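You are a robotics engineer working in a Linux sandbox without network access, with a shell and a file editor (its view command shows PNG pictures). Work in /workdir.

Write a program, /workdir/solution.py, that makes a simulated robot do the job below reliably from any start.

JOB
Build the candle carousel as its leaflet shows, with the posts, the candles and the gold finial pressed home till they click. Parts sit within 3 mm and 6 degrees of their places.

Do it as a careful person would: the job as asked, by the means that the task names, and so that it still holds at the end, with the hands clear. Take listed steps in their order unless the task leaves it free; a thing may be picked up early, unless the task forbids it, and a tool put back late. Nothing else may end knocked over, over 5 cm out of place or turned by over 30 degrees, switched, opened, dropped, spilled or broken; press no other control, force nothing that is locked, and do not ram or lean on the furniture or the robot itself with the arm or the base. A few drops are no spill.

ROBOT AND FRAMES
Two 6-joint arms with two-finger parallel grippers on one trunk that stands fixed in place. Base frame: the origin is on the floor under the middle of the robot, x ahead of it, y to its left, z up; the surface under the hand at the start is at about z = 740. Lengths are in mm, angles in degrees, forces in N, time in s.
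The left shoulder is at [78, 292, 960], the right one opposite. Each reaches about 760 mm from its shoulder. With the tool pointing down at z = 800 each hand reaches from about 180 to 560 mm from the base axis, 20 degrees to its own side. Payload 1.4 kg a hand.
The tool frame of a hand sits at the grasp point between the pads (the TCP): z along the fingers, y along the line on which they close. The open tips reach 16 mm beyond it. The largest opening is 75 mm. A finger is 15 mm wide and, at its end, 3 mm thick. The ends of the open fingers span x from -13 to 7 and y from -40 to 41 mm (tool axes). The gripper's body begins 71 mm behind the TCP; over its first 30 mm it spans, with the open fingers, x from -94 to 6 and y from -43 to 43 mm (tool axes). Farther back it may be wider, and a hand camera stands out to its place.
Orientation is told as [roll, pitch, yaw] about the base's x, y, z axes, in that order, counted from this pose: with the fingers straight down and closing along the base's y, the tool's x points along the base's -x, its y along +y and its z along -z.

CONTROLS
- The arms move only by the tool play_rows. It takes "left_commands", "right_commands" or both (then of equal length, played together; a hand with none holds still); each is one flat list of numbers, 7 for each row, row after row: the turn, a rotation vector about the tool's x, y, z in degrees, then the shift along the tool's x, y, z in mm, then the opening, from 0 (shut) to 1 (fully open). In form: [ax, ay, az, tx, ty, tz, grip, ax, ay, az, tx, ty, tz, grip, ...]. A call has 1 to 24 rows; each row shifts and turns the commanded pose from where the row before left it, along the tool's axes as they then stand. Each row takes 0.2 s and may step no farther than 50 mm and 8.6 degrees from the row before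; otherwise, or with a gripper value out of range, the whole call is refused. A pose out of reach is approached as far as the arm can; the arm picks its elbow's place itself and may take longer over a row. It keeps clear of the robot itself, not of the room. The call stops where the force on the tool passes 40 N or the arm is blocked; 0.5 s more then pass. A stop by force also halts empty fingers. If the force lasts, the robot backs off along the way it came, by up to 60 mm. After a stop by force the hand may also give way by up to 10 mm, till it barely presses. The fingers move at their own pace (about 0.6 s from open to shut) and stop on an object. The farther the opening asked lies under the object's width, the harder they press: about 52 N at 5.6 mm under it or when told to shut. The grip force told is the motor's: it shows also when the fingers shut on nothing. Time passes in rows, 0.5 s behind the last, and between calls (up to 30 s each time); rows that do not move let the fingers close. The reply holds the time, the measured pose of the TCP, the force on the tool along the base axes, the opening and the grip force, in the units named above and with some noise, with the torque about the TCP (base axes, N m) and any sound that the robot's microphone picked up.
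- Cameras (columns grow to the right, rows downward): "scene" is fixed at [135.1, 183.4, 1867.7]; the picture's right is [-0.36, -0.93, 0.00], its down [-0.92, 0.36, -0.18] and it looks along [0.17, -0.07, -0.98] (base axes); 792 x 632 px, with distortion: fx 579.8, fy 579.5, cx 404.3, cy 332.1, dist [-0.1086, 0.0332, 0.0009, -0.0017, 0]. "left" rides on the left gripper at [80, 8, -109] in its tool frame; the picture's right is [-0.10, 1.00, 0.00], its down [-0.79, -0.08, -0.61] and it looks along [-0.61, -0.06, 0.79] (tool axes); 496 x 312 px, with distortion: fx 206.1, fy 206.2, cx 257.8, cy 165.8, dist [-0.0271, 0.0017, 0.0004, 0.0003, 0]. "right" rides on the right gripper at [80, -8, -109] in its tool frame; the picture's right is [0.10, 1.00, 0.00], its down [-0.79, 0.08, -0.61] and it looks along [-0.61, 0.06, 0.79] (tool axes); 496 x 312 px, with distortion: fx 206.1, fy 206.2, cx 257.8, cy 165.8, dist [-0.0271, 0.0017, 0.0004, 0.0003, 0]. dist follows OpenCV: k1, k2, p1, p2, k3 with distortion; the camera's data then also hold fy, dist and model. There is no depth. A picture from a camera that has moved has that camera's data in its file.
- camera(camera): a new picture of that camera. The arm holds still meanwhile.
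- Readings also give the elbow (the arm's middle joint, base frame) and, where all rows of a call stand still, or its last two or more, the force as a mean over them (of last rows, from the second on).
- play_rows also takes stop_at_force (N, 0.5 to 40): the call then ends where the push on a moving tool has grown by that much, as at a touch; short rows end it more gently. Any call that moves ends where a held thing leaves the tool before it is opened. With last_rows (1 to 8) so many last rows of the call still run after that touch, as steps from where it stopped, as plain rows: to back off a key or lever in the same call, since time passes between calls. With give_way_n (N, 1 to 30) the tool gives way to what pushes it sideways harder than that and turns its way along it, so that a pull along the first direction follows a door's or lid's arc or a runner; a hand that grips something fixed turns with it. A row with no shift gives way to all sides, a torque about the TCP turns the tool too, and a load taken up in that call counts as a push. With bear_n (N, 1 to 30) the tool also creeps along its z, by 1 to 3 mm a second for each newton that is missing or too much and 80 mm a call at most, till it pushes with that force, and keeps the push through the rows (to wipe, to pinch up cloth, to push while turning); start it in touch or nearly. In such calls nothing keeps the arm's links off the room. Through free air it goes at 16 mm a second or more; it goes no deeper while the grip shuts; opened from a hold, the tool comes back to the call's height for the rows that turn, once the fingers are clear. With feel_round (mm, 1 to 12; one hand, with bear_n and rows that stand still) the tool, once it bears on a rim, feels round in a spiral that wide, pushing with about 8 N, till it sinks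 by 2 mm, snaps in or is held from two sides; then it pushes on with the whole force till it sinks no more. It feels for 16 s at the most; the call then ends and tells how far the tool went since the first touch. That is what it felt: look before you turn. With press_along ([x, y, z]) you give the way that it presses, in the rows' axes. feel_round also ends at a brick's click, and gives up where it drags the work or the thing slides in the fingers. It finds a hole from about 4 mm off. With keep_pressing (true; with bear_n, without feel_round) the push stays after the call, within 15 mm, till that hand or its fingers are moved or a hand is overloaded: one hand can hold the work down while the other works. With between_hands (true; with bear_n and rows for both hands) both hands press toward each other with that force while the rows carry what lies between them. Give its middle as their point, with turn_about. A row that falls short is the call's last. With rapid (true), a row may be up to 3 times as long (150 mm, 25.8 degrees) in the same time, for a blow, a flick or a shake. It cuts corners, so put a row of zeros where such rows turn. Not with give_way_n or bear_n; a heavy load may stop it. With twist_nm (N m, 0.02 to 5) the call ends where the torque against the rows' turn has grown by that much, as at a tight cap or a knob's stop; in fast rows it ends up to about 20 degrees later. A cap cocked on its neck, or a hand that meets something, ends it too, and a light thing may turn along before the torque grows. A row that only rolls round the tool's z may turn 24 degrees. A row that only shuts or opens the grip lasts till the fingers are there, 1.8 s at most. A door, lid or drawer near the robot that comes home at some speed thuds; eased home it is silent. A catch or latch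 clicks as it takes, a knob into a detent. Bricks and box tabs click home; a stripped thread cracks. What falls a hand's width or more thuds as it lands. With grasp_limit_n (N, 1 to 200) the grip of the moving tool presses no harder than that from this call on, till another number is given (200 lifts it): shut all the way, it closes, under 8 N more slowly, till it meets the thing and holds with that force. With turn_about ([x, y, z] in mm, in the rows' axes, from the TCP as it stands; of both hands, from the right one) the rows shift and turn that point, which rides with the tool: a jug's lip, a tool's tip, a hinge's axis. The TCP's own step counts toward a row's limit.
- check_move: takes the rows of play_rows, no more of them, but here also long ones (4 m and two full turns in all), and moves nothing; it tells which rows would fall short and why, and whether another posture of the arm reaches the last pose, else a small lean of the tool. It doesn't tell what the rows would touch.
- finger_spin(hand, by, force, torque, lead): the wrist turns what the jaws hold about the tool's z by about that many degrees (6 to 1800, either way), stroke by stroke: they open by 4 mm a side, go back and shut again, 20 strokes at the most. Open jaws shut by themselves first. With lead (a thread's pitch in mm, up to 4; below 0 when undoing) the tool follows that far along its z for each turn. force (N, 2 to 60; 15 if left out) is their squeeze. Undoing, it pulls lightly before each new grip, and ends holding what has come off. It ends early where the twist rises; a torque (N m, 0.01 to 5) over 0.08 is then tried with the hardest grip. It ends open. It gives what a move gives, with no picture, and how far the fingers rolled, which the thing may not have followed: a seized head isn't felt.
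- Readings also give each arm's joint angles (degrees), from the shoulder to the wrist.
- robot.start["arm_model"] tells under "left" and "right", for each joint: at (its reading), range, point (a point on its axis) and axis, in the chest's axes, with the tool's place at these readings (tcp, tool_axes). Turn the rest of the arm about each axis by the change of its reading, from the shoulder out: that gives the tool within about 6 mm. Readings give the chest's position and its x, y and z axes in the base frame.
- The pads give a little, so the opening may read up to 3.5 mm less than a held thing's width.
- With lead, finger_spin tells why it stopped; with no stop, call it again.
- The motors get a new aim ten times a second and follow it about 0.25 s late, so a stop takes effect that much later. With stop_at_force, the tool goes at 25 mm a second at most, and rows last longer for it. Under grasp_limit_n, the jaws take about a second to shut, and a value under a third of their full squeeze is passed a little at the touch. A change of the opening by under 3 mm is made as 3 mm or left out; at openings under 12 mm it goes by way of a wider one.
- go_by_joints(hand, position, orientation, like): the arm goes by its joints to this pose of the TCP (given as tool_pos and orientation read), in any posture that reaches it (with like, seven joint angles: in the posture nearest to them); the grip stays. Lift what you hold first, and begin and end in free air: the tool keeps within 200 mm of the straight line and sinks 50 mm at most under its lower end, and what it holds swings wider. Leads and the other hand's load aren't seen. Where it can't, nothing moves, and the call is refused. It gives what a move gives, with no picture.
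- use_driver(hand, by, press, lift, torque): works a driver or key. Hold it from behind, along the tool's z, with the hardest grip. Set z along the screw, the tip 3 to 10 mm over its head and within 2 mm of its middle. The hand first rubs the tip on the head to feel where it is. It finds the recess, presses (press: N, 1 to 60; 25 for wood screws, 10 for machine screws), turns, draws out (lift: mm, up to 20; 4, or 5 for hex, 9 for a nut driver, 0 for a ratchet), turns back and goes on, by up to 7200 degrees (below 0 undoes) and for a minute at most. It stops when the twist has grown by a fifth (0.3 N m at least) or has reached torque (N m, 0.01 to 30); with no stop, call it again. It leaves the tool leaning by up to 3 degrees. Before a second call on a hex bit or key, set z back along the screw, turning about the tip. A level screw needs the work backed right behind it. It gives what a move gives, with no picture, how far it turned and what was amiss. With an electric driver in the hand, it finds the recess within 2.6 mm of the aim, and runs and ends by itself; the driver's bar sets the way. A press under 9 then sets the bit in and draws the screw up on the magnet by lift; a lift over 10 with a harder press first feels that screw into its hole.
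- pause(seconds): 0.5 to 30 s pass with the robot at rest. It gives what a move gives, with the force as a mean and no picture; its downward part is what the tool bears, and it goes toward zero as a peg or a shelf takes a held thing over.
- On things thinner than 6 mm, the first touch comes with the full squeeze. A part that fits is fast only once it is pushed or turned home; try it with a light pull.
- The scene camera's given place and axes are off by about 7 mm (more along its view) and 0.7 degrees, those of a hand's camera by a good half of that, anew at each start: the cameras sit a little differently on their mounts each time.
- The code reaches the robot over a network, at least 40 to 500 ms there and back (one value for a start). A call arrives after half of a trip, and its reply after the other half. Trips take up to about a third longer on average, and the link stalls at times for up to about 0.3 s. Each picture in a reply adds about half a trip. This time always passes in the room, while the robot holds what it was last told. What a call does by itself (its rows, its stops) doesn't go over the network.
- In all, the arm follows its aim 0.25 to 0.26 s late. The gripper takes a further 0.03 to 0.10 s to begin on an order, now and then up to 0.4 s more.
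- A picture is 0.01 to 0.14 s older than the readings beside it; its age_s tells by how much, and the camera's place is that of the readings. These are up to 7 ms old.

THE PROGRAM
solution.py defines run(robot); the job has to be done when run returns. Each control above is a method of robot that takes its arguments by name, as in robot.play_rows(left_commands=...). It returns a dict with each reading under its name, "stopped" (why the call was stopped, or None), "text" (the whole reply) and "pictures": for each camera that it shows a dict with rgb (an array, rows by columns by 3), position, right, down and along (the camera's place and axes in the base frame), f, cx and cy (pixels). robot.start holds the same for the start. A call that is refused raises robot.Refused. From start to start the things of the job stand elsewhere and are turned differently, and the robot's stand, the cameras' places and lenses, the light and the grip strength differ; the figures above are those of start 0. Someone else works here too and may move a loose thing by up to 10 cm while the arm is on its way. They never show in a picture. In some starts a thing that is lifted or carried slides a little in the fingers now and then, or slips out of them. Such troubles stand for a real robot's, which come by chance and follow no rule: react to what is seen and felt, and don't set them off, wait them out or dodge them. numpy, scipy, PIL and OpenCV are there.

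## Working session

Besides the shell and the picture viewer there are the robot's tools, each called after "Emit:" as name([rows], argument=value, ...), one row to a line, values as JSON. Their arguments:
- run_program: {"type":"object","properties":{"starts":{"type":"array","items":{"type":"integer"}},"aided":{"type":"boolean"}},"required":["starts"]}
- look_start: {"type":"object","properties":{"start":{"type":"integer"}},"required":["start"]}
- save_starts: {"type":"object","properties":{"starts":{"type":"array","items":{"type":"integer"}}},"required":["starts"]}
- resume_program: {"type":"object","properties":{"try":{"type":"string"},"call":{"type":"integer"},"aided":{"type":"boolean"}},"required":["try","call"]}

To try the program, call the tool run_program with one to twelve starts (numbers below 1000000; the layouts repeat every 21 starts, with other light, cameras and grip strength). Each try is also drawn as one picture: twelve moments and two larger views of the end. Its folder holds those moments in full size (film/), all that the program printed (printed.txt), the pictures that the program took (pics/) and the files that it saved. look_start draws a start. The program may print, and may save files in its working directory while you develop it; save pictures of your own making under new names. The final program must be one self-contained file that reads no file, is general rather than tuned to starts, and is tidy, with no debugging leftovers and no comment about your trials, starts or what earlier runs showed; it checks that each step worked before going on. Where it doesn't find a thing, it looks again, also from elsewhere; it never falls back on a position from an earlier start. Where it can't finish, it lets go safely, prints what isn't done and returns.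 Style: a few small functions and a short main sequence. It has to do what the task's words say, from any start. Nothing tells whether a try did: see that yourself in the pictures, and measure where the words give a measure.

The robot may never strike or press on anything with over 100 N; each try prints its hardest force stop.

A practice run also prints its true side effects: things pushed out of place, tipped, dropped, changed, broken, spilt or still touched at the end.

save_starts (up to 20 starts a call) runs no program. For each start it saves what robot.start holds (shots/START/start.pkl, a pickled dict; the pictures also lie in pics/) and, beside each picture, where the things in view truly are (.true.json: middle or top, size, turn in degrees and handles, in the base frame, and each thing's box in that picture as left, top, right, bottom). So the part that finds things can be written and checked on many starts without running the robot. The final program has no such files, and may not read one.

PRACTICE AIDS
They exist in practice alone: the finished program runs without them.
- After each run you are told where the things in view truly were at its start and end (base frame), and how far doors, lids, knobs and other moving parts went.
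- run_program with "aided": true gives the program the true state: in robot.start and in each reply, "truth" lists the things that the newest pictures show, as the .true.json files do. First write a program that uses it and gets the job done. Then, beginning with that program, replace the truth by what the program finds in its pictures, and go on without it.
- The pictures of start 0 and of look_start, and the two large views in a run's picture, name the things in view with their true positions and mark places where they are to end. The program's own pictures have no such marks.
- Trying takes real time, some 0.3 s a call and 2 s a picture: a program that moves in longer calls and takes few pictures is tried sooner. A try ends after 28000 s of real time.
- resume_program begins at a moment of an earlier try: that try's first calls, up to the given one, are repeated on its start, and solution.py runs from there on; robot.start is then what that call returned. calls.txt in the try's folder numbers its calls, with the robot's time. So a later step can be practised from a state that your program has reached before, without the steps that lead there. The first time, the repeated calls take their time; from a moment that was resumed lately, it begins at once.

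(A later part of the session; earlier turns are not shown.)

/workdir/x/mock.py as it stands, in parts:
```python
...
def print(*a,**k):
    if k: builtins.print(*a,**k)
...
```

```bash
cd /workdir && sed -n '395,557p' runs/028_start104/calls.txt | awk '{printf "%s %s %s; ", $1,$2,substr($4,1,4)} END{print ""}'; ls runs/028_start104/pics | grep png | tail -75 | tr '\n' ' '; cat x/pics.py; cat x/aid.py x/r6.py
```

```text
395 867.2 play; 396 868.3 play; 397 871.7 play; 398 871.9 came; 399 873.1 came; 400 879.5 play; 401 882.0 play; 402 887.7 play; 403 891.3 play; 404 891.6 came; 405 895.1 play; 406 900.7 play; 407 901.0 came; 408 904.4 play; 409 904.7 came; 410 906.0 play; 411 908.0 play; 412 908.3 came; 413 914.4 play; 414 916.2 play; 415 917.2 go_b; 416 917.5 came; 417 918.5 came; 418 922.3 play; 419 922.6 came; 420 923.6 came; 421 927.0 play; 422 927.2 came; 423 928.2 came; 424 931.8 play; 425 933.5 play; 426 939.1 play; 427 944.7 play; 428 950.2 play; 429 955.8 play; 430 961.4 play; 431 962.5 play; 432 964.6 play; 433 965.7 play; 434 966.0 came; 435 968.6 play; 436 968.9 came; 437 969.8 came; 438 974.3 play; 439 975.2 go_b; 440 975.5 came; 441 976.4 came; 442 983.5 play; 443 989.2 play; 444 992.8 play; 445 993.0 came; 446 993.4 came; 447 996.0 play; 448 996.3 came; 449 998.7 play; 450 1001.5 play; 451 1004.0 play; 452 1006.0 play; 453 1006.3 came; 454 1006.7 came; 455 1012.2 play; 456 1013.2 go_b; 457 1016.9 play; 458 1017.3 came; 459 1021.3 play; 460 1022.5 play; 461 1023.6 play; 462 1027.1 play; 463 1027.3 came; 464 1028.7 play; 465 1032.1 play; 466 1033.1 go_b; 467 1033.4 came; 468 1040.1 came; 469 1041.0 came; 470 1044.2 play; 471 1044.5 came; 472 1052.7 play; 473 1056.1 play; 474 1062.7 play; 475 1068.2 play; 476 1069.5 play; 477 1069.7 came; 478 1072.7 play; 479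 1073.0 came; 480 1074.5 play; 481 1076.5 play; 482 1076.8 came; 483 1082.9 play; 484 1086.0 play; 485 1087.0 go_b; 486 1087.3 came; 487 1087.7 came; 488 1091.4 play; 489 1091.7 came; 490 1094.2 play; 491 1099.8 play; 492 1105.0 play; 493 1106.8 play; 494 1107.9 play; 495 1108.2 came; 496 1108.5 came; 497 1110.5 play; 498 1111.7 play; 499 1115.7 play; 500 1115.9 came; 501 1116.3 came; 502 1117.2 came; 503 1124.2 play; 504 1127.6 play; 505 1127.9 came; 506 1132.3 play; 507 1132.6 came; 508 1134.6 play; 509 1136.2 play; 510 1137.8 play; 511 1139.3 play; 512 1140.8 play; 513 1141.9 play; 514 1145.0 play; 515 1145.2 came; 516 1149.3 play; 517 1149.5 came; 518 1157.0 play; 519 1159.9 play; 520 1160.2 came; 521 1161.5 came; 522 1168.1 play; 523 1170.5 play; 524 1170.8 came; 525 1174.5 play; 526 1174.8 came; 527 1181.9 play; 528 1183.7 play; 529 1189.3 play; 530 1191.3 play; 531 1191.6 came; 532 1194.1 play; 533 1197.7 play; 534 1198.7 go_b; 535 1198.9 came; 536 1200.1 came; 537 1201.6 came; 538 1203.7 play; 539 1204.7 go_b; 540 1205.0 came; 541 1211.5 play; 542 1213.5 play; 543 1213.8 came; 544 1215.1 came; 545 1216.5 came; 546 1217.9 came; 547 1219.4 came; 548 1220.7 came; 549 1222.1 came; 550 1223.5 came; 551 1224.9 came; 552 1226.3 came; 553 1228.0 came; 554 1229.3 came; 555 1230.6 came; 556 1231.9 came; 557 1233.2 came; 
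407_right.png 408_scene.png 413_left.png 415_left.png 419_left.png 423_left.png 426_left.png 431_left.png 435_left.png 436_scene.png 441_right.png 444_right.png 446_right.png 449_right.png 453_right.png 454_right.png 457_right.png 458_right.png 460_right.png 461_right.png 472_right.png 474_right.png 475_right.png 479_right.png 480_right.png 484_right.png 485_right.png 487_right.png 492_right.png 493_right.png 497_right.png 503_right.png 507_right.png 508_scene.png 509_scene.png 511_right.png 517_left.png 519_left.png 522_left.png 526_left.png 527_left.png 529_left.png 536_left.png 537_left.png 541_left.png 542_left.png 543_scene.png 546_left.png 548_left.png 556_left.png 558_left.png 561_scene.png 562_scene.png 565_left.png 567_left.png 572_right.png 576_right.png 577_scene.png 578_scene.png 581_right.png 584_scene.png 585_scene.png 586_scene.png 587_scene.png 588_scene.png 589_scene.png 590_scene.png 591_scene.png 592_scene.png 593_scene.png 594_scene.png 595_scene.png 596_scene.png 597_scene.png 598_scene.png # pics.py RUN:idx ... : whole hand pictures (turned upright) side by side
exec(open('/workdir/x/c1.py').read().rsplit("if __na"+"me__",1)[0]);C={};ims=[]
for a in sys.argv[1:]:
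    r,i=a.split(':');L=C.setdefault(r,None) or load(r);C[r]=L;e=L[int(i)];im=np.ascontiguousarray((255*(e['pic']['rgb'][...,::-1]/255.)**.75).astype(np.uint8))
    im=cv2.rotate(im,cv2.ROTATE_180) if e['side']!='scene' else cv2.resize(im[100:520,60:728],(496,312));cv2.putText(im,a[4:],(4,16),0,.55,(0,0,255),2);ims.append(im)
c=min(3,len(ims));ims+=[ims[0]*0]*(-len(ims)%c);cv2.imwrite('/workdir/v/s.png',np.vstack([np.hstack(ims[k:k+c]) for k in range(0,len(ims),c)]))
import pickle, time, sys
np.set_printoptions(precision=2,suppress=True,linewidth=170)
NAMES={'carousel base':'base','carousel turntable':'turntable','wooden fir tree':'tree','wooden toadstool':'toadstool','green bridge':'bridge','carousel fan wheel':'fan','turned post':'post','red carousel candle':'candle','gold finial':'finial','drilled storage block':'block'}
LOG=[]
def put_truth(world,things,sd=.4):
    n={}
    for t in things:
        k=NAMES.get(t['name'])
        if not k: continue
        n[k]=n.get(k,0)+1;name=k+(f' {n[k]}' if k in('toadstool','post','candle') else '')
        if k=='finial':
            R=rz(t['yaw']*DEG)@ry(-t['tilt']*DEG);T=pose(np.array(t['centre'])-17*R[:,2],R)
        else: T=pose(t['centre'][:2]+[745 if k in('post','candle') else 740],rz((t['yaw']+30*(k=='turntable'))*DEG))
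        world.put(name,None,T,doubts([sd,sd,.3],.1,.4))
def dump(name='log.pkl'): pickle.dump(LOG,open(name,'wb'))
class Spy:
    def __init__(s,robot): s.r=robot;s.start=robot.start;s.last=None;s.n=0
    def __getattr__(s,k):
        f=getattr(s.r,k)
        def g(**kw):
            s.last=f(**kw);s.n+=1
            h=heard(s.last)
            if (s.last.get('t') or 0)>1500: raise Overtime()
            if k=='camera' and 'heard' in h or 'thud' in h or 'left the' in h: log('   !!',h)
            return s.last
        return g
def D(v): return v/doubts(1,1,1)
def log(*words): print(*words,flush=True,file=open('log.txt','a'))
def view_pose(world,side,P,dist,yaw,tilt,elev):
    R=facing(yaw,tilt);ray=rz(yaw)@[np.cos(elev),0,-np.sin(elev)]
    return pose(P-dist*ray-R@world.relative(side,side+' camera')[:3,3],R)
def heard(r): return ' / '.join(l for l in r['text'].split('\n') if not l.startswith(('left_','right_','chest','t:','stops so far','left joints','right joints')))
def freeze(S):
    W={k:v for k,v in vars(S.world).items() if k!='hands'}
    A={s:{k:v for k,v in vars(a).items() if k not in('robot','world','reply')} for s,a in S.arms.items()}
    return pickle.dumps((W,A,{k:v for k,v in vars(S).items() if k not in('robot','world','arms')}))
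def thaw(S,blob):
    W,A,rest=pickle.loads(blob);vars(S.world).update(W);vars(S).update(rest)
    for s,a in S.arms.items(): vars(a).update(A[s]);S.world.hands[s]=hand_shape(s,round(a.width*4)/4)
def snap(S,side,tag,**k):
    W=S.world;cam=side+' camera';r=S.robot.last
    LOG.append(dict(tag=tag,side=side,pic=r['pictures'][side],truth=r.get('truth'),t=r.get('t'),call=S.robot.n,tints=list(W.tints[side]),cam=W.pose(cam),poses={n:W.pose(n) for n in W.things()+list(SIDES)},parents=dict(W.parent),opening={s:W.hands[s].extent[:4,1].max()*-2 for s in SIDES},**k))
class Overtime(BaseException): pass
def run(robot):
    try:
        spy=Spy(robot);spy.Refused=robot.Refused
        builder=Builder(spy);builder.build();log('BUILT',spy.last.get('t'));builder.review();builder.build();builder.clear_hands();print('OPEN',[n for s in builder.open_steps() for n in s[0]])
    except Overtime: print('OVERTIME')
    except Exception:
        import traceback;traceback.print_exc(file=sys.stdout)
    finally: dump()
```

```bash
cd /workdir && cat > x/fp.py <<'E'
# fp.py RUNDIR first last [cols]: the program's own pictures of a run, by call number
import sys,glob,os,cv2,numpy as np
d,a,b=sys.argv[1],int(sys.argv[2]),int(sys.argv[3]);c=int(sys.argv[4]) if len(sys.argv)>4 else 4
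ims=[]
for f in sorted(glob.glob(f'/workdir/runs/{d}/pics/*.png')):
    n=os.path.basename(f)[:-4];k=int(n.split('_')[0])
    if a<=k<=b:
        im=cv2.imread(f);im=(255*(im/255.)**.75).astype(np.uint8)
        im=cv2.rotate(im,cv2.ROTATE_180) if 'scene' not in n else cv2.resize(im[60:480,60:728],(496,312))
        cv2.putText(im,n,(4,16),0,.55,(0,0,255),2);ims.append(im)
print(len(ims));ims+=[ims[0]*0]*(-len(ims)%c)
cv2.imwrite('/workdir/v/s.png',np.vstack([np.hstack(ims[k:k+c]) for k in range(0,len(ims),c)]))
E
ls runs/028_start104/pics | grep png | tail -100 | head -30 | tr '\n' ' '; python3 x/fp.py 028_start104 408 480
```

```text
320_left.png 327_left.png 331_left.png 333_left.png 335_left.png 340_left.png 349_left.png 350_scene.png 355_right.png 357_right.png 360_right.png 363_right.png 365_right.png 372_right.png 379_right.png 380_scene.png 382_right.png 384_right.png 387_right.png 390_right.png 391_right.png 393_right.png 395_right.png 397_right.png 403_right.png 407_right.png 408_scene.png 413_left.png 415_left.png 419_left.png 24
```

View /workdir/v/s.png

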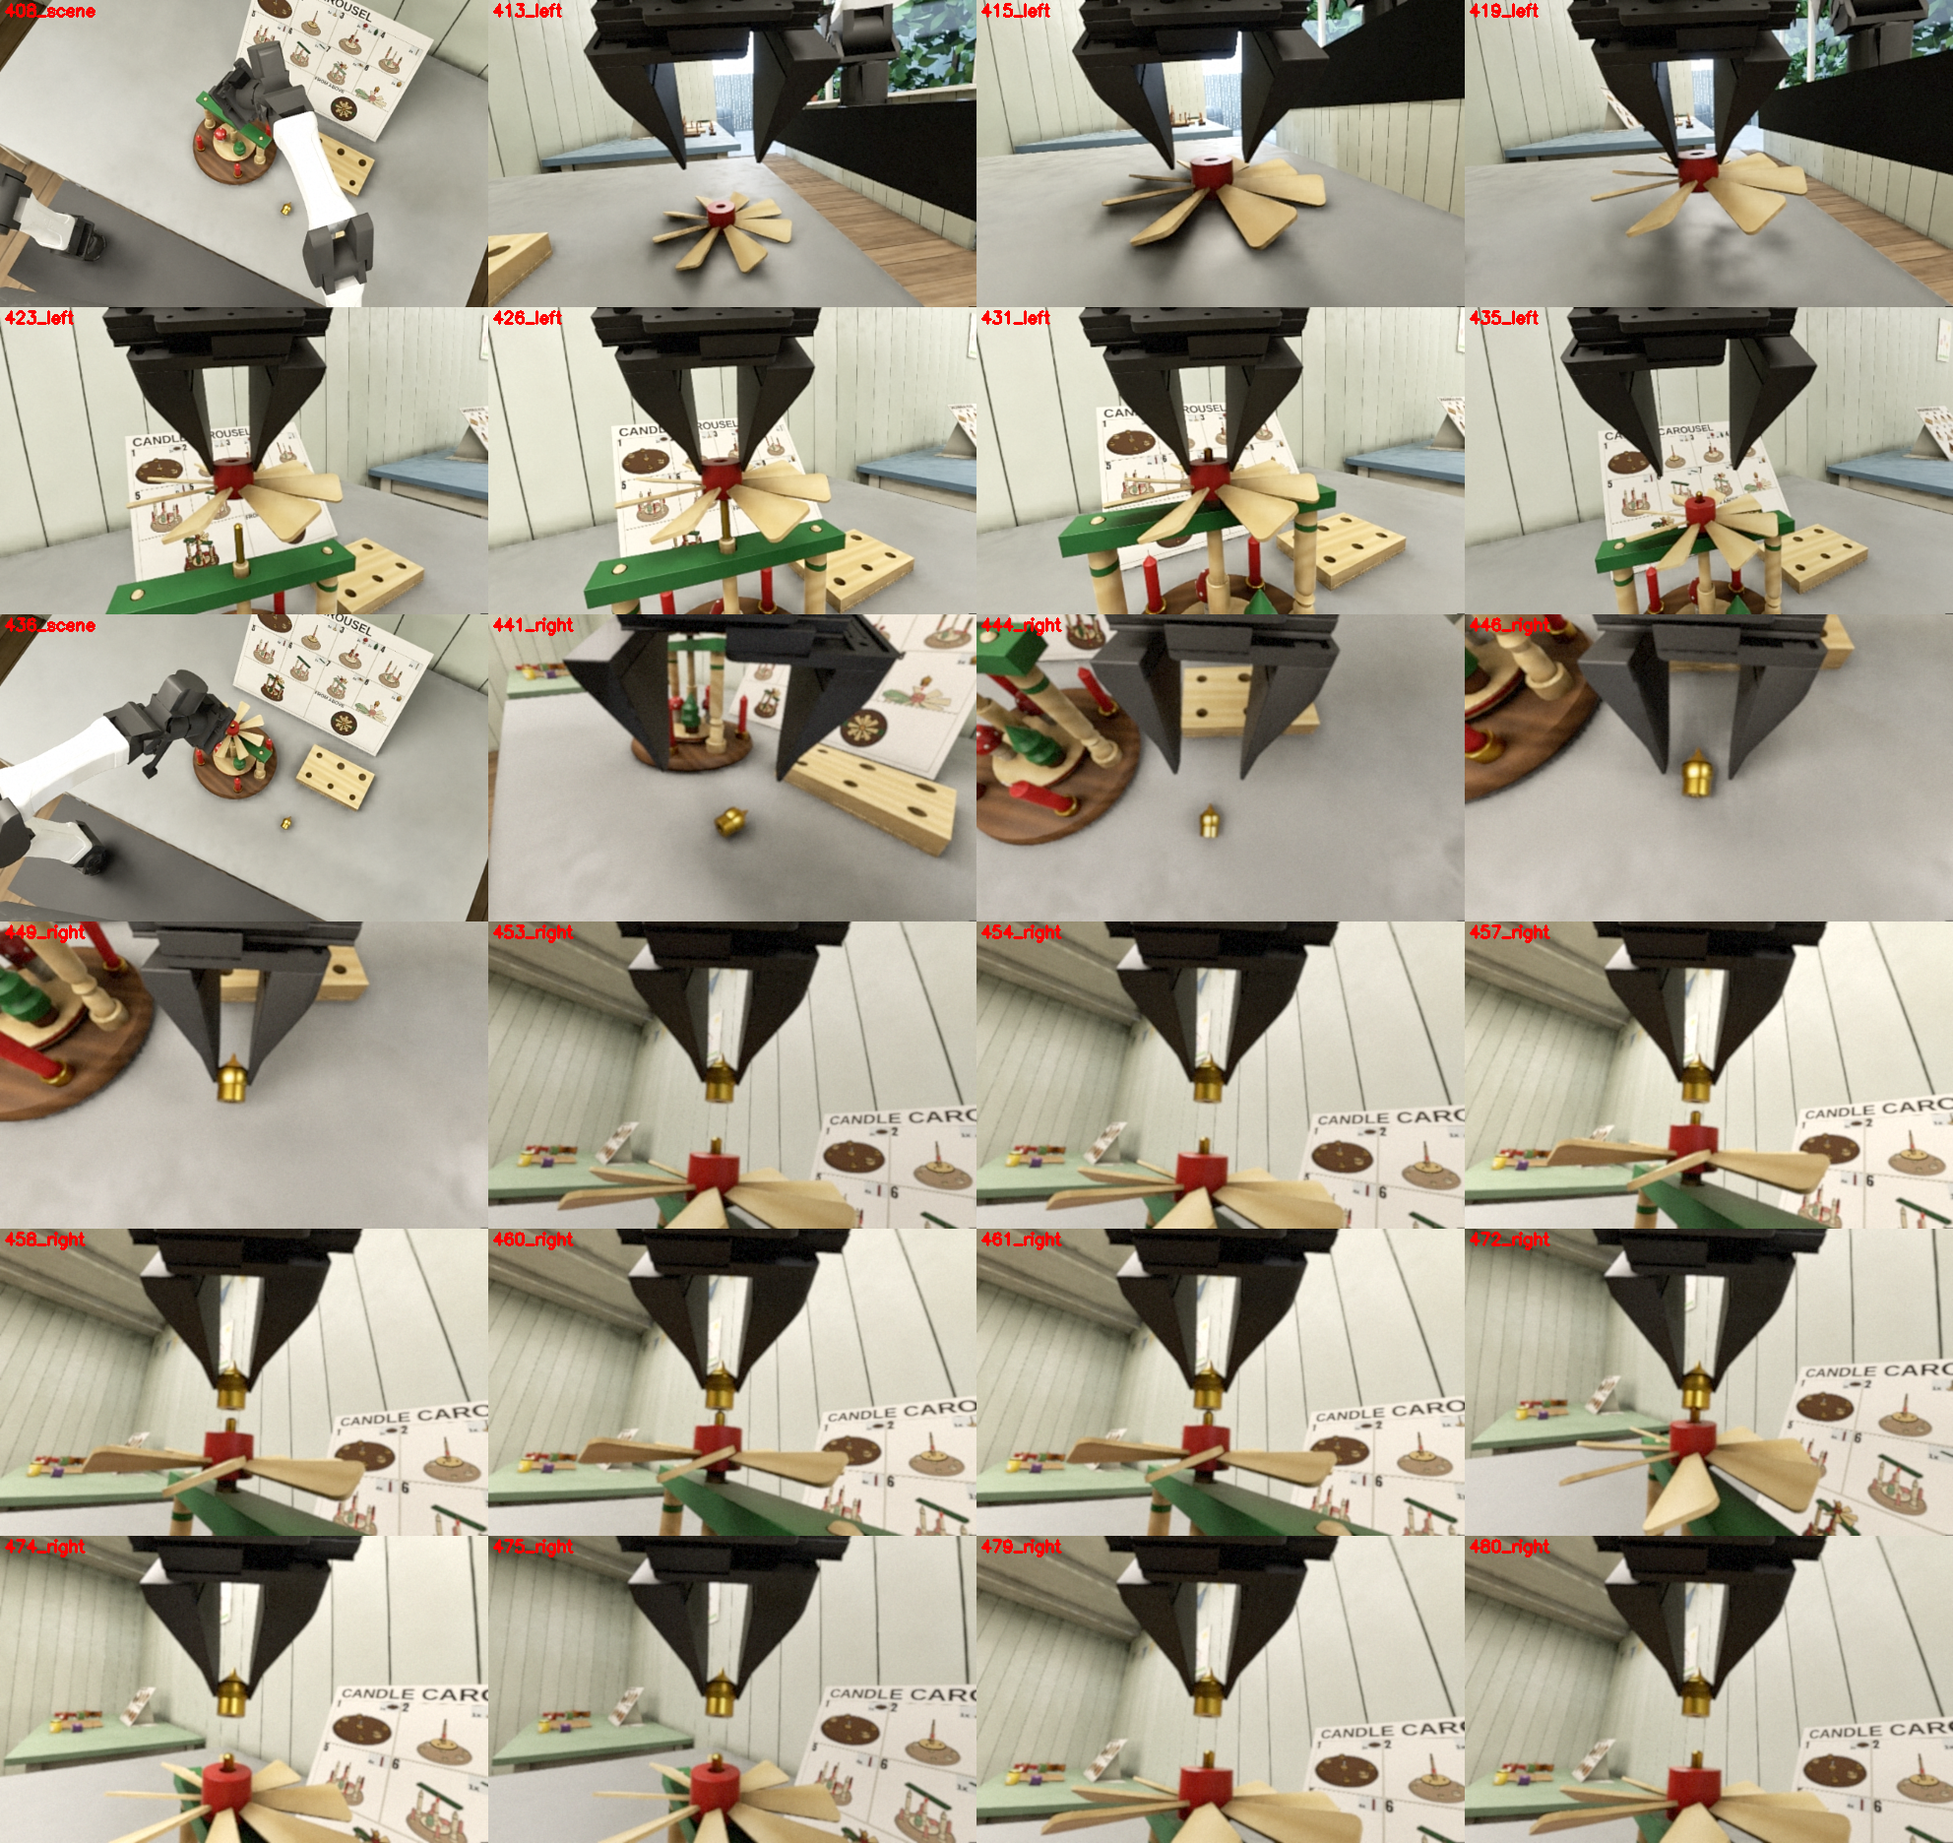

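```bash
cd /workdir && python3 x/fp.py 028_start104 484 581; sed -n '435,460p' runs/028_start104/calls.txt | head -0; cat src/i_room.py src/j_plan.py
```

```text
35


# ---------------------------------------------------------------- keeping clear

LEAFLET_FOOT, LEAFLET_LEAN = 615.0, 0.5
# The corners of the shelf that bears the arms, and balls round the hand that the robot keeps off its own body.
SHELF = np.array([[-200, -423, 786], [153, 423, 852]])
BALLS = np.array([(-82, 40, -68, 30), (-82, -40, -68, 30), (-44, 0, -166, 48), (87, 0, -123, 22)])
# For a way, in order of choice: the berth it gives to things, and how wide it has to get soon after a narrow end.
DEMANDS = [(28, 6), (15, 6), (28, -99), (15, -99), (5, -99)]


def links(q, T, side):
    """The arm's links and the camera as capsules (end, end, radius), for joint angles q and tool pose T."""
    wrist = carry(T, -WRIST_TO_TCP)
    pitch, forearm = rz(q[0]) @ ry(q[1] + q[2] + q[3]), rz(q[0]) @ ry(q[1] + q[2])
    knuckle = wrist + 74 * pitch[:, 2]
    camera = carry(T, [87, 8 if side == "left" else -8, -119])
    return [(wrist, wrist + 55 * pitch[:, 0], 44), (wrist, knuckle, 44),
            (knuckle, knuckle - forearm @ [245, 0, 30], 48),
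            (camera, camera, 25), (camera, carry(T, [-20, 0, -135]), 8)]


def distance_to(capsule, points):
    a, b, radius = capsule
    share = np.clip((points - a) @ (b - a) / ((b - a) @ (b - a) + 1e-9), 0, 1)
    return np.linalg.norm(points - a - share[:, None] * (b - a), axis=1) - radius


def off_body(points, side):
    """How far points are from the robot's shelf and from the foot of one arm."""
    beyond = np.maximum(SHELF[0] - points, points - SHELF[1])
    shelf = np.linalg.norm(np.maximum(beyond, 0), axis=1) + np.minimum(beyond.max(1), 0)
    return np.minimum(shelf, distance_to((SHOULDERS[side] - 110 * UP, SHOULDERS[side] + 20 * UP, 47), points))


class Room:
    """The things round an arm, as points on their surfaces."""

    def __init__(self, world, side, reach=0.0, floor=TABLE, changed=None):
        """reach: the leaflet stands beyond this x. changed: other poses for some things."""
        self.world, self.side, self.floor = world, side, floor
        self.wall = max(LEAFLET_FOOT, reach)
        poses = {name: world.pose(name) for name in world.things() if side not in world.chain(name)} | (changed or {})
        self.points = np.vstack([SHELF] + [carry(T, world.shape(name).skin) for name, T in poses.items()])
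        self.tree = cKDTree(self.points)

    def free(self, points):
        """How far points are from the table and from the leaning leaflet."""
        ahead = self.wall + LEAFLET_LEAN * (points[:, 2] - TABLE) - points[:, 0]
        return np.minimum(points[:, 2] - self.floor, ahead / np.hypot(1, LEAFLET_LEAN))

    def reserve(self, T):
        """Joint angles for tool pose T, and how many degrees they stay off their stops."""
        q = self.world.solve(self.side, T)
        return q, min(margin(q), margin(q + self.world.bend(self.side, q, self.world.state)))

    def clearance(self, T, hand, load=(), tips=0.0):
        """The least gap, up to 30 mm, between the room and the arm with its load; negative if T is out of reach.

        The fingertips count as farther from the table by tips."""
        q, reserve = self.reserve(T)
        if reserve < 3:
            return reserve - 100
        corners, capsules = carry(T, hand.extent), links(q, T, self.side)
        as_read = pose(SHOULDERS[self.side]) @ forward(q)
        gaps = [30, self.free(corners + np.outer(hand.extent[:, 2] > -20, tips * UP)).min(),
                off_body(carry(as_read, hand.extent), self.side).min() - 7,
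                (off_body(carry(as_read, BALLS[:, :3]), self.side) - BALLS[:, 3]).min()]
        if len(load):
            load = carry(T, load)
            gaps += [self.free(load).min(), off_body(load, self.side).min(),
                     self.tree.query(load, distance_upper_bound=30)[0].min()]
        for a, b, radius in capsules:
            near = self.points[self.tree.query_ball_point((a + b) / 2, np.linalg.norm(b - a) / 2 + radius + 30)]
            gaps += [self.free(np.array([a, b])).min() - radius, distance_to((a, b, radius), near).min(initial=30)]
        near = carry(inv(T), self.points[self.tree.query_ball_point(carry(T, hand.middle), hand.radius + 30)])
        near = near[(abs(near - hand.middle) < hand.extent.max(0) - hand.middle + 30).all(1)]
        return min(gaps + [(near @ planes[:, :3].T + planes[:, 3]).max(1).min(initial=30) for planes, _ in hand.hulls])

    def within_reach(self, T):
        """Tool pose T, or one near it with the wrist bent no farther than it can."""
        q = self.reserve(T)[0]
        limit = min(JOINT_RANGE[1, 3], WRIST_FOLD + q[2]) - max(0, self.world.bend(self.side, q, self.world.state)[3])
        q[3] = min(q[3], limit - 6 * DEG)
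        return self.world.tool_at(self.side, q)

    def exits(self, T, hand, load):
        """Joint angles at tool pose T, and at places behind, beside and above it."""
        beside = max((pose([*step, 0]) @ T for step in around(8, 25)), key=lambda X: self.clearance(X, hand, load))
        feet = [T, T @ pose([0, 0, -40]), T @ pose([0, 0, -90]), beside]
        places = [T] + [self.within_reach(lifted(X, up)) for X, up in product(feet, (0, 35, 75, 130, 200))][1:]
        bearing = self.reserve(T)[0][0]
        aloft = [pose(rz(bearing) @ [out, 0, up], facing(bearing, 25 * DEG))
                 for out, up in product((300, 380, 460), (20, 90))]
        return [self.reserve(X)[0] for X in places] + [inverse(X) for X in aloft]

    def route(self, a, b, hand, load=()):
        """Joint angles that lead from pose a to pose b round whatever stands between, or None.

        Near a and b the way may be as narrow as it is there, but one that soon widens is preferred."""
        ends = [(T[:3, 3], self.clearance(T, hand, load)) for T in (a, b)]
        stops = np.array(self.exits(a, hand, load) + self.exits(b, hand, load)[::-1])

        def passable(q, berth, wide):
            T = self.world.tool_at(self.side, q)
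            for place, narrow in ends:
                way = np.linalg.norm(T[:3, 3] - place)
                widening = max(0.15 * max(0, way - 60), min(0.25 * way, max(0, wide - narrow + 3)))
                berth = min(berth, narrow - 3 + widening)
            return self.clearance(T, hand, load) >= berth

        def joined(i, j, demand):
            shares = np.linspace(0, 1, int(stride(stops[i], stops[j]) / 12) + 3)[1:-1]
            return all(passable(stops[i] + share * (stops[j] - stops[i]), *demand)
                       for share in sorted(shares, key=lambda share: share * 7.3 % 1))

        demands = [(28, 20), (15, 15)] * bool(stride(stops[0], stops[-1]) > 150) + DEMANDS
        for demand in demands if ends[1][1] > -50 else ():
            if joined(0, -1, demand):
                return stops[-1:]
            usable = [True] + [passable(q, *demand) for q in stops[1:-1]] + [True]
            lengths, checked = (stride(stops[:, None], stops) + 30) * np.outer(usable, usable), set()
            while (after := dijkstra(lengths, indices=len(stops) - 1, return_predecessors=True)[1])[0] >= 0:
                way = [0]
                while after[way[-1]] >= 0:
                    way.append(after[way[-1]])
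                for i, j in zip(way, way[1:]):
                    if (i, j) not in checked and not joined(i, j, demand):
                        lengths[i, j] = lengths[j, i] = 0
                        break
                    checked.add((i, j))
                else:
                    return stops[way[1:]]
        return None


# ---------------------------------------------------------------- choosing grips

# The leaflet: the parts of each step, what they go on, and their seats on that.
STEPS = [
    (["turntable"], "base", [(0, 0, 25.5)]),
    (["toadstool 1", "toadstool 2", "tree"], "turntable", [(x, y, 8) for x, y in PEGS]),
    (["post 1", "post 2"], "base", [(x, y, 20) for x, y in SOCKETS]),
    (["candle 1", "candle 2", "candle 3", "candle 4"], "base", [(x, y, 20) for x, y in CUPS]),
    (["bridge"], "base", [(0, 0, 150)]),
    (["fan"], "turntable", [(0, 0, 145.4)]),
    (["finial"], "turntable", [(0, 0, 169.4)]),
]
FIGURES = ("toadstool", "tree")
LONG = ("turntable", "post")

# Where a part is gripped: height on its axis, how near the fingertips, its width there; how far it slides into
# its seat and how well it has to be aimed; whether it clicks; and the leans of the hand to its axis, best first.
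Part = namedtuple("Part", "height tips width travel aim clicks leans")
PARTS = {
    "base": Part(44, 4, 5, 0, 0, False, (30, 20, 40, 10, 50)),
    "turntable": Part(122, 2, 11.8, 31.5, 1.5, False, (20, 30, 10, 40, 50, 60, 75)),
    "toadstool": Part(31.5, 8, 31, 9.6, 1.5, False, (46, 42, 50, 30, 15, 0, 60, 75, 115, 125)),
    "tree": Part(36, 8, 26, 9.6, 1.5, False, (46, 42, 50, 30, 15, 0, 60, 75)),
    "post": Part(95, 2, 18, 13, 1.1, True, (25, 15, 35, 5, 45, 60, 75)),
    "candle": Part(48, 4, 13.9, 10.7, 1.1, True, (25, 33, 15, 42, 5, 52, -10, 60, 75)),
    "bridge": Part(10, 10, 28, 54, 0.7, False, (25, 35, 15, 0, 42, -15, 46)),
    "fan": Part(20.5, 10, 28.8, 33.2, 1.1, False, (35, 44, 25, 50, 15, 0)),
    "finial": Part(17.5, 9, 21.6, 9.2, 1.4, True, (56, 62, 70, 84, 100, 115, 45, 35, 25, 15, -84, -68, -52)),
}
Grip = namedtuple("Grip", "score side lean pick")
# How much wider than a part the fingers open, and how far it is lifted at least.
GAPE, LIFT = 20, 35
# The score of a good grip, and how much better another one has to be to make up for putting the part down once more.
GOOD_GRIP, GAIN = 85, 15


def hold(name, lean):
    """The tool's pose on a part."""
    part, R = PARTS[kind(name)], facing(0, lean * DEG)
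    return pose(part.height * UP - R @ [0.35 * part.tips - 4, 0, part.tips], R)


def tool_poses(name, P, H, skews=(0,)):
    """The tool's poses on a part at pose P, with the hold H turned round the part's axis.

    A lying part can also be taken askew; the fingers then turn it."""
    middle = pose(carry(P, PARTS[kind(name)].height * UP))
    if kind(name) == "bridge":
        spins, skews = np.array([0, np.pi]), (0,)
    elif P[2, 2] < 0.7:
        spins = np.arctan2(P[2, 1], P[2, 0]) + np.arctan2(H[0, 1], H[1, 1]) + np.array([0, np.pi])
    else:
        spins = np.arange(-170, 171, 10) * DEG - np.arctan2(P[1, 0], P[0, 0]) + np.arctan2(H[0, 1], H[1, 1])
        skews = (0,)
    return [middle @ pose([0, 0, 0], rz(skew * DEG)) @ inv(middle) @ P @ pose([0, 0, 0], rz(spin)) @ H
            for spin in spins for skew in skews]


def off_floor(T, floor):
    """Tool pose T, raised where the fingertips would touch what the part rests on."""
    lowest = max(TABLE + 2, floor + 4 * (floor > TABLE + 10))
    return lifted(T, max(0, lowest - carry(T, box((-4, 5.5), (-15, 15), (15,)))[:, 2].min()))


def comfort(room, T, rise):
    """How well the joints suit tool pose T and a rise from it; below zero if they do not."""
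    q, reserve = room.reserve(T)
    if reserve > 4:
        reserve = min(reserve, room.reserve(lifted(T, rise + 12))[1])
    return 20 + min(reserve, 20) - 4 * (q[4] ** 2 + 0.5 * q[5] ** 2) if reserve > 4 else -1


def elbow_room(room, T, hand, rise):
    """A score up to 34 for the space round the hand at T and above it; below zero if there is none."""
    narrow = room.clearance(T, hand, tips=20)
    if narrow > 2:
        narrow = min(narrow, room.clearance(lifted(T, rise), hand, tips=20))
    return 3 * min(narrow, 8) + 0.5 * min(narrow, 20) if narrow > 2 else -100


def best_pose(room, name, P, poses, rise):
    """The best of some tool poses on a part at pose P, with its score; (-1, None) if none will do."""
    hand, best = hand_shape(room.side, PARTS[kind(name)].width + GAPE), (-1, None)
    options = [(comfort(room, T, rise) - 50 * (T[:3, 1] @ P[:3, 2]) ** 2, T) for T in poses]
    for score, T in sorted(options, key=lambda option: -option[0]):
        if score > 0 and score + 34 > best[0]:
            best = max(best, (score + elbow_room(room, T, hand, rise), T), key=lambda option: option[0])
    return best


def holds(world, name, P, rise, among=None, changed=None):
    """The ways to hold a part at pose P, as ((side, lean), (score, tool pose))."""
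    floor = carry(P, world.shape(name).extent)[:, 2].min()
    for side in SIDES:
        room = Room(world, side, P[0, 3] + 35, changed=(changed or {}) | {name: P})
        for lean in PARTS[kind(name)].leans:
            if among is None or (side, lean) in among:
                poses = [off_floor(T, floor) for T in tool_poses(name, P, hold(name, lean), range(-30, 31, 10))]
                score, T = best_pose(room, name, P, poses, rise)
                if score > 0:
                    yield (side, lean), (score, T)


def placing(world, name, P, rise):
    """The best tool pose that puts a held part at pose P, with its score."""
    side = world.parent[name]
    room = Room(world, side, P[0, 3] + 35)
    return best_pose(room, name, P, tool_poses(name, P, world.relative(name, side)), rise)


def best_grip(name, picks, places, tried):
    """The best grip that serves both to pick a part up and to place it, or None. Grips that were tried count less."""
    leans = PARTS[kind(name)].leans
    grips = [Grip(min(a, b) + 0.3 * (a + b) - 1.5 * leans.index(lean) - 8 * tried[name, side, lean], side, lean, pick)
             for (side, lean), (a, pick) in picks.items() if (side, lean) in places for b in places[side, lean][:1]]
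    return max(grips, key=lambda grip: grip.score, default=None)


def push(q, newtons):
    """A downward force for an arm at joint angles q; the harder, the more it leans outward to spare the wrist."""
    return newtons * (rz(q[0])[:, 0] * newtons / 200 - UP)


def can_press(world, name, side, T):
    """Whether the wrist is stiff enough to press a part down, with the tool at pose T."""
    q, foot = world.solve(side, T), (inv(T) @ world.pose(name))[:3, 3]
    return np.abs(deflection(q, push(q, 40), foot)[3:]).max() < 19 * DEG


def choose_press(world, name, tried):
    """The best grip for pressing home a part that stands in its seat, or None."""
    ways = holds(world, name, world.pose(name), 15, set(product(SIDES, range(5, 63))))
    grips = [Grip(score - abs(lean - 22) / 2 - 20 * (lean > 45) + 20 * can_press(world, name, side, T)
                  - 8 * tried[name, side, lean], side, lean, T) for (side, lean), (score, T) in ways]
    return max(grips, key=lambda grip: grip.score, default=None)


def rise_from(name):
    return PARTS[kind(name)].travel + 10


def lift_for(name):
    return max(LIFT, rise_from(name))


def seatings(world, name, goal, changed=None):
    """The ways to hold a part in its seat so that the camera sees how it stands, and the peg under a figure."""
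    leans = [lean for lean in PARTS[kind(name)].leans[:3 if kind(name) in FIGURES else None] if lean > -20]
    return dict(holds(world, name, goal, rise_from(name), set(product(SIDES, leans)), changed))


def choose_grip(world, name, goal, tried):
    places = seatings(world, name, goal)
    return best_grip(name, dict(holds(world, name, world.pose(name), lift_for(name), places)), places, tried)


def choose_spin(world, name, seats, tried):
    """The turn of the turntable that gives the best grip on a figure; 0 if none gains anything."""
    P, picks, options = world.pose("turntable"), dict(holds(world, name, world.pose(name), LIFT)), []
    for seat in seats if picks else ():
        facings = [np.angle(complex(*carry(inv(P), SHOULDERS[side])[:2]) / complex(*seat[:2])) for side in SIDES]
        for angle in [0, *facings]:
            turned = P @ pose([0, 0, 0], rz(angle))
            changed = {other: turned @ world.relative("turntable", other)
                       for other in ["turntable", *world.riders("turntable")]}
            places = seatings(world, name, turned @ pose(seat), changed)
            grip = best_grip(name, picks, places, tried)
            score = grip.score if grip else max((score - 60 for score, _ in places.values()), default=-100)
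            options.append((score - 4 * bool(angle) - abs(angle) / (20 * DEG), angle))
    return max(options, default=(0, 0))[1]


def free_poses(world, name):
    """Poses in which a part can rest on the table with room round it, the handiest first."""
    others = cKDTree(np.vstack([carry(world.pose(other), world.shape(other).skin)[:, :2]
                                for other in world.things() if name not in world.chain(other)]))
    spots, chosen, patch = np.mgrid[300:561:20, -300:461:20].reshape(2, -1).T, [], PATCHES[kind(name)]
    middle = world.pose("base")[1, 3] if "base" in world.parent else 0
    for spot in sorted(spots[others.query(spots)[0] > min(SHAPES[kind(name)].radius, 60) + 40],
                       key=lambda spot: np.hypot(2 * (spot[0] - 400), spot[1] - middle)):
        if all(np.linalg.norm(spot - other) > 70 for other in chosen) and len(chosen) < 8:
            chosen.append(spot)
            for tilt in sorted({0, *patch.tilts[:2]}):
                for yaw in range(0, 360 if tilt else patch.period or 1, 45):
                    yield resting(name, tilt, yaw * DEG, spot)


def choose_relay(world, name, goal, tried, least):
    """A grip and a pose on the table that lead to the goal by grips with at least some score, or None."""
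    picks, places = dict(holds(world, name, world.pose(name), LIFT)), seatings(world, name, goal)
    best = least, None
    for P in free_poses(world, name) if picks and places else ():
        there = dict(holds(world, name, P, LIFT, picks | places))
        first, second = best_grip(name, picks, there, tried), best_grip(name, there, places, tried)
        if first and second and min(first.score, second.score) > best[0]:
            best = min(first.score, second.score), (first, P)
        if best[0] > GOOD_GRIP + 10:
            break
    return best[1]


def buildable(world, P):
    """Whether the hands can bring the parts to their seats on a base at pose P, and press them home."""
    changed = {"base": P}
    for names, parent, seats in STEPS:
        for name, seat in zip(names, sorted(seats, key=lambda seat: -carry(changed[parent], seat)[0])):
            goal = changed[parent] @ pose(seat)
            among = set(product(SIDES, range(5, 43))) if PARTS[kind(name)].clicks else None
            ways = holds(world, name, goal, rise_from(name) + 12 * (name == "bridge"), among, changed)
            if parent == "base" and all(score < 55 for _, (score, _) in ways):
                return False
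            changed[name] = goal
    return True


def choose_base_pose(world):
    """The nearest pose of the base at which the carousel can be built, or None."""
    P = world.pose("base")
    others = cKDTree(np.vstack([carry(world.pose(name), world.shape(name).skin)[:, :2]
                                for name in world.things() if "base" not in world.chain(name)]))
    moves = [np.array([x, y, 0, 0, 0, angle * DEG]) for x in range(0, -141, -15) for y in range(-75, 76, 15)
             for angle in (0, -14, 14, -26, 26, -45, 45)]
    for move in sorted(moves, key=lambda move: np.hypot(*move[:2]) ** 2 / 45 ** 2 + (move[5] / (27 * DEG)) ** 2)[1:]:
        if others.query(P[:2, 3] + np.outer([0.5, 1], move[:2]))[0].min() > 120 \
                and buildable(world, nudged(P, move)) and buildable(world, nudged(P, 0.75 * move)):
            return nudged(P, move)
    return None
```

View /workdir/v/s.png

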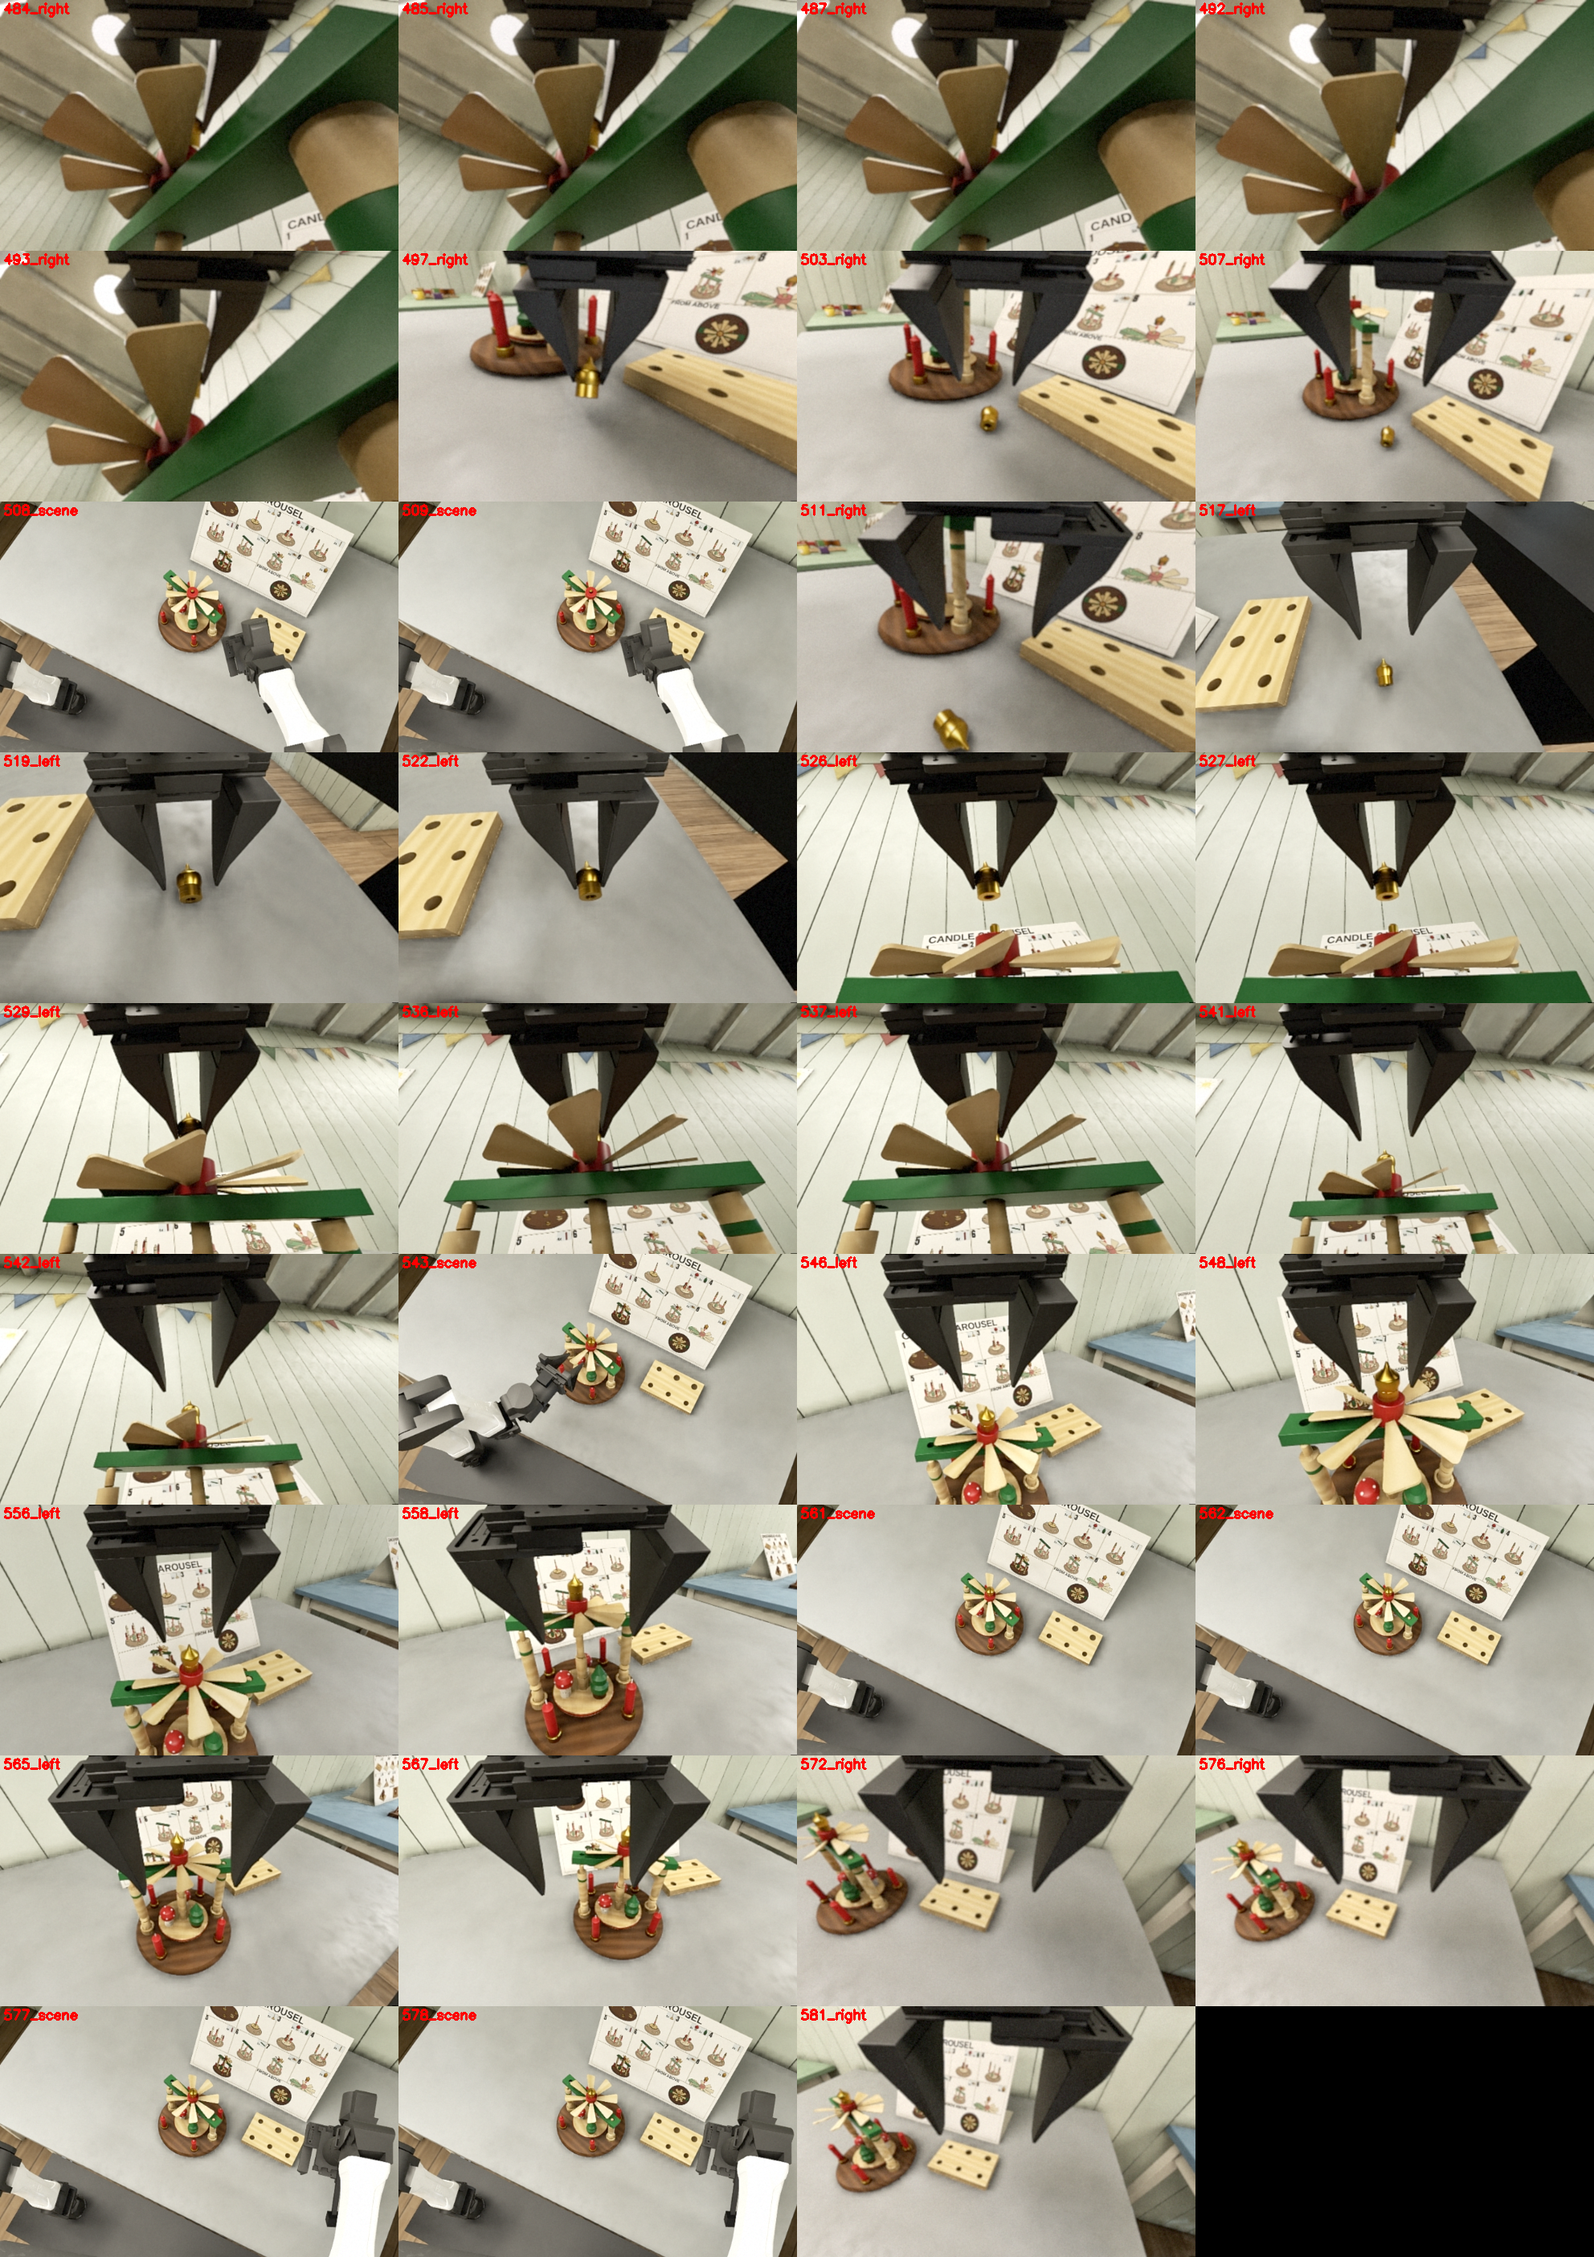

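```bash
cd /workdir && ls runs/028_start110/pics | grep png | tail -95 | tr '\n' ' '; python3 x/fp.py 028_start110 345 440
```

```text
243_right.png 247_right.png 252_right.png 253_right.png 255_right.png 258_right.png 265_right.png 269_right.png 270_scene.png 271_scene.png 273_right.png 276_right.png 278_right.png 281_right.png 286_right.png 288_right.png 290_right.png 295_right.png 302_right.png 303_scene.png 306_right.png 314_left.png 317_left.png 321_left.png 322_left.png 326_left.png 328_left.png 334_left.png 337_left.png 339_left.png 344_left.png 348_left.png 349_scene.png 351_left.png 353_left.png 360_left.png 361_scene.png 366_right.png 369_right.png 371_right.png 375_right.png 378_right.png 380_right.png 385_right.png 392_right.png 393_scene.png 395_right.png 399_right.png 400_scene.png 401_scene.png 403_right.png 407_right.png 410_scene.png 411_scene.png 414_right.png 418_right.png 421_scene.png 422_scene.png 425_right.png 429_right.png 432_scene.png 433_scene.png 436_right.png 440_right.png 443_scene.png 444_scene.png 447_right.png 451_right.png 454_scene.png 455_scene.png 458_right.png 462_right.png 465_scene.png 466_scene.png 469_right.png 473_right.png 476_scene.png 477_scene.png 480_right.png 484_right.png 487_scene.png 488_scene.png 491_right.png 495_right.png 498_scene.png 499_scene.png 502_right.png 506_right.png 509_scene.png 510_scene.png 513_right.png 517_right.png 520_scene.png 523_right.png 526_scene.png 33
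```

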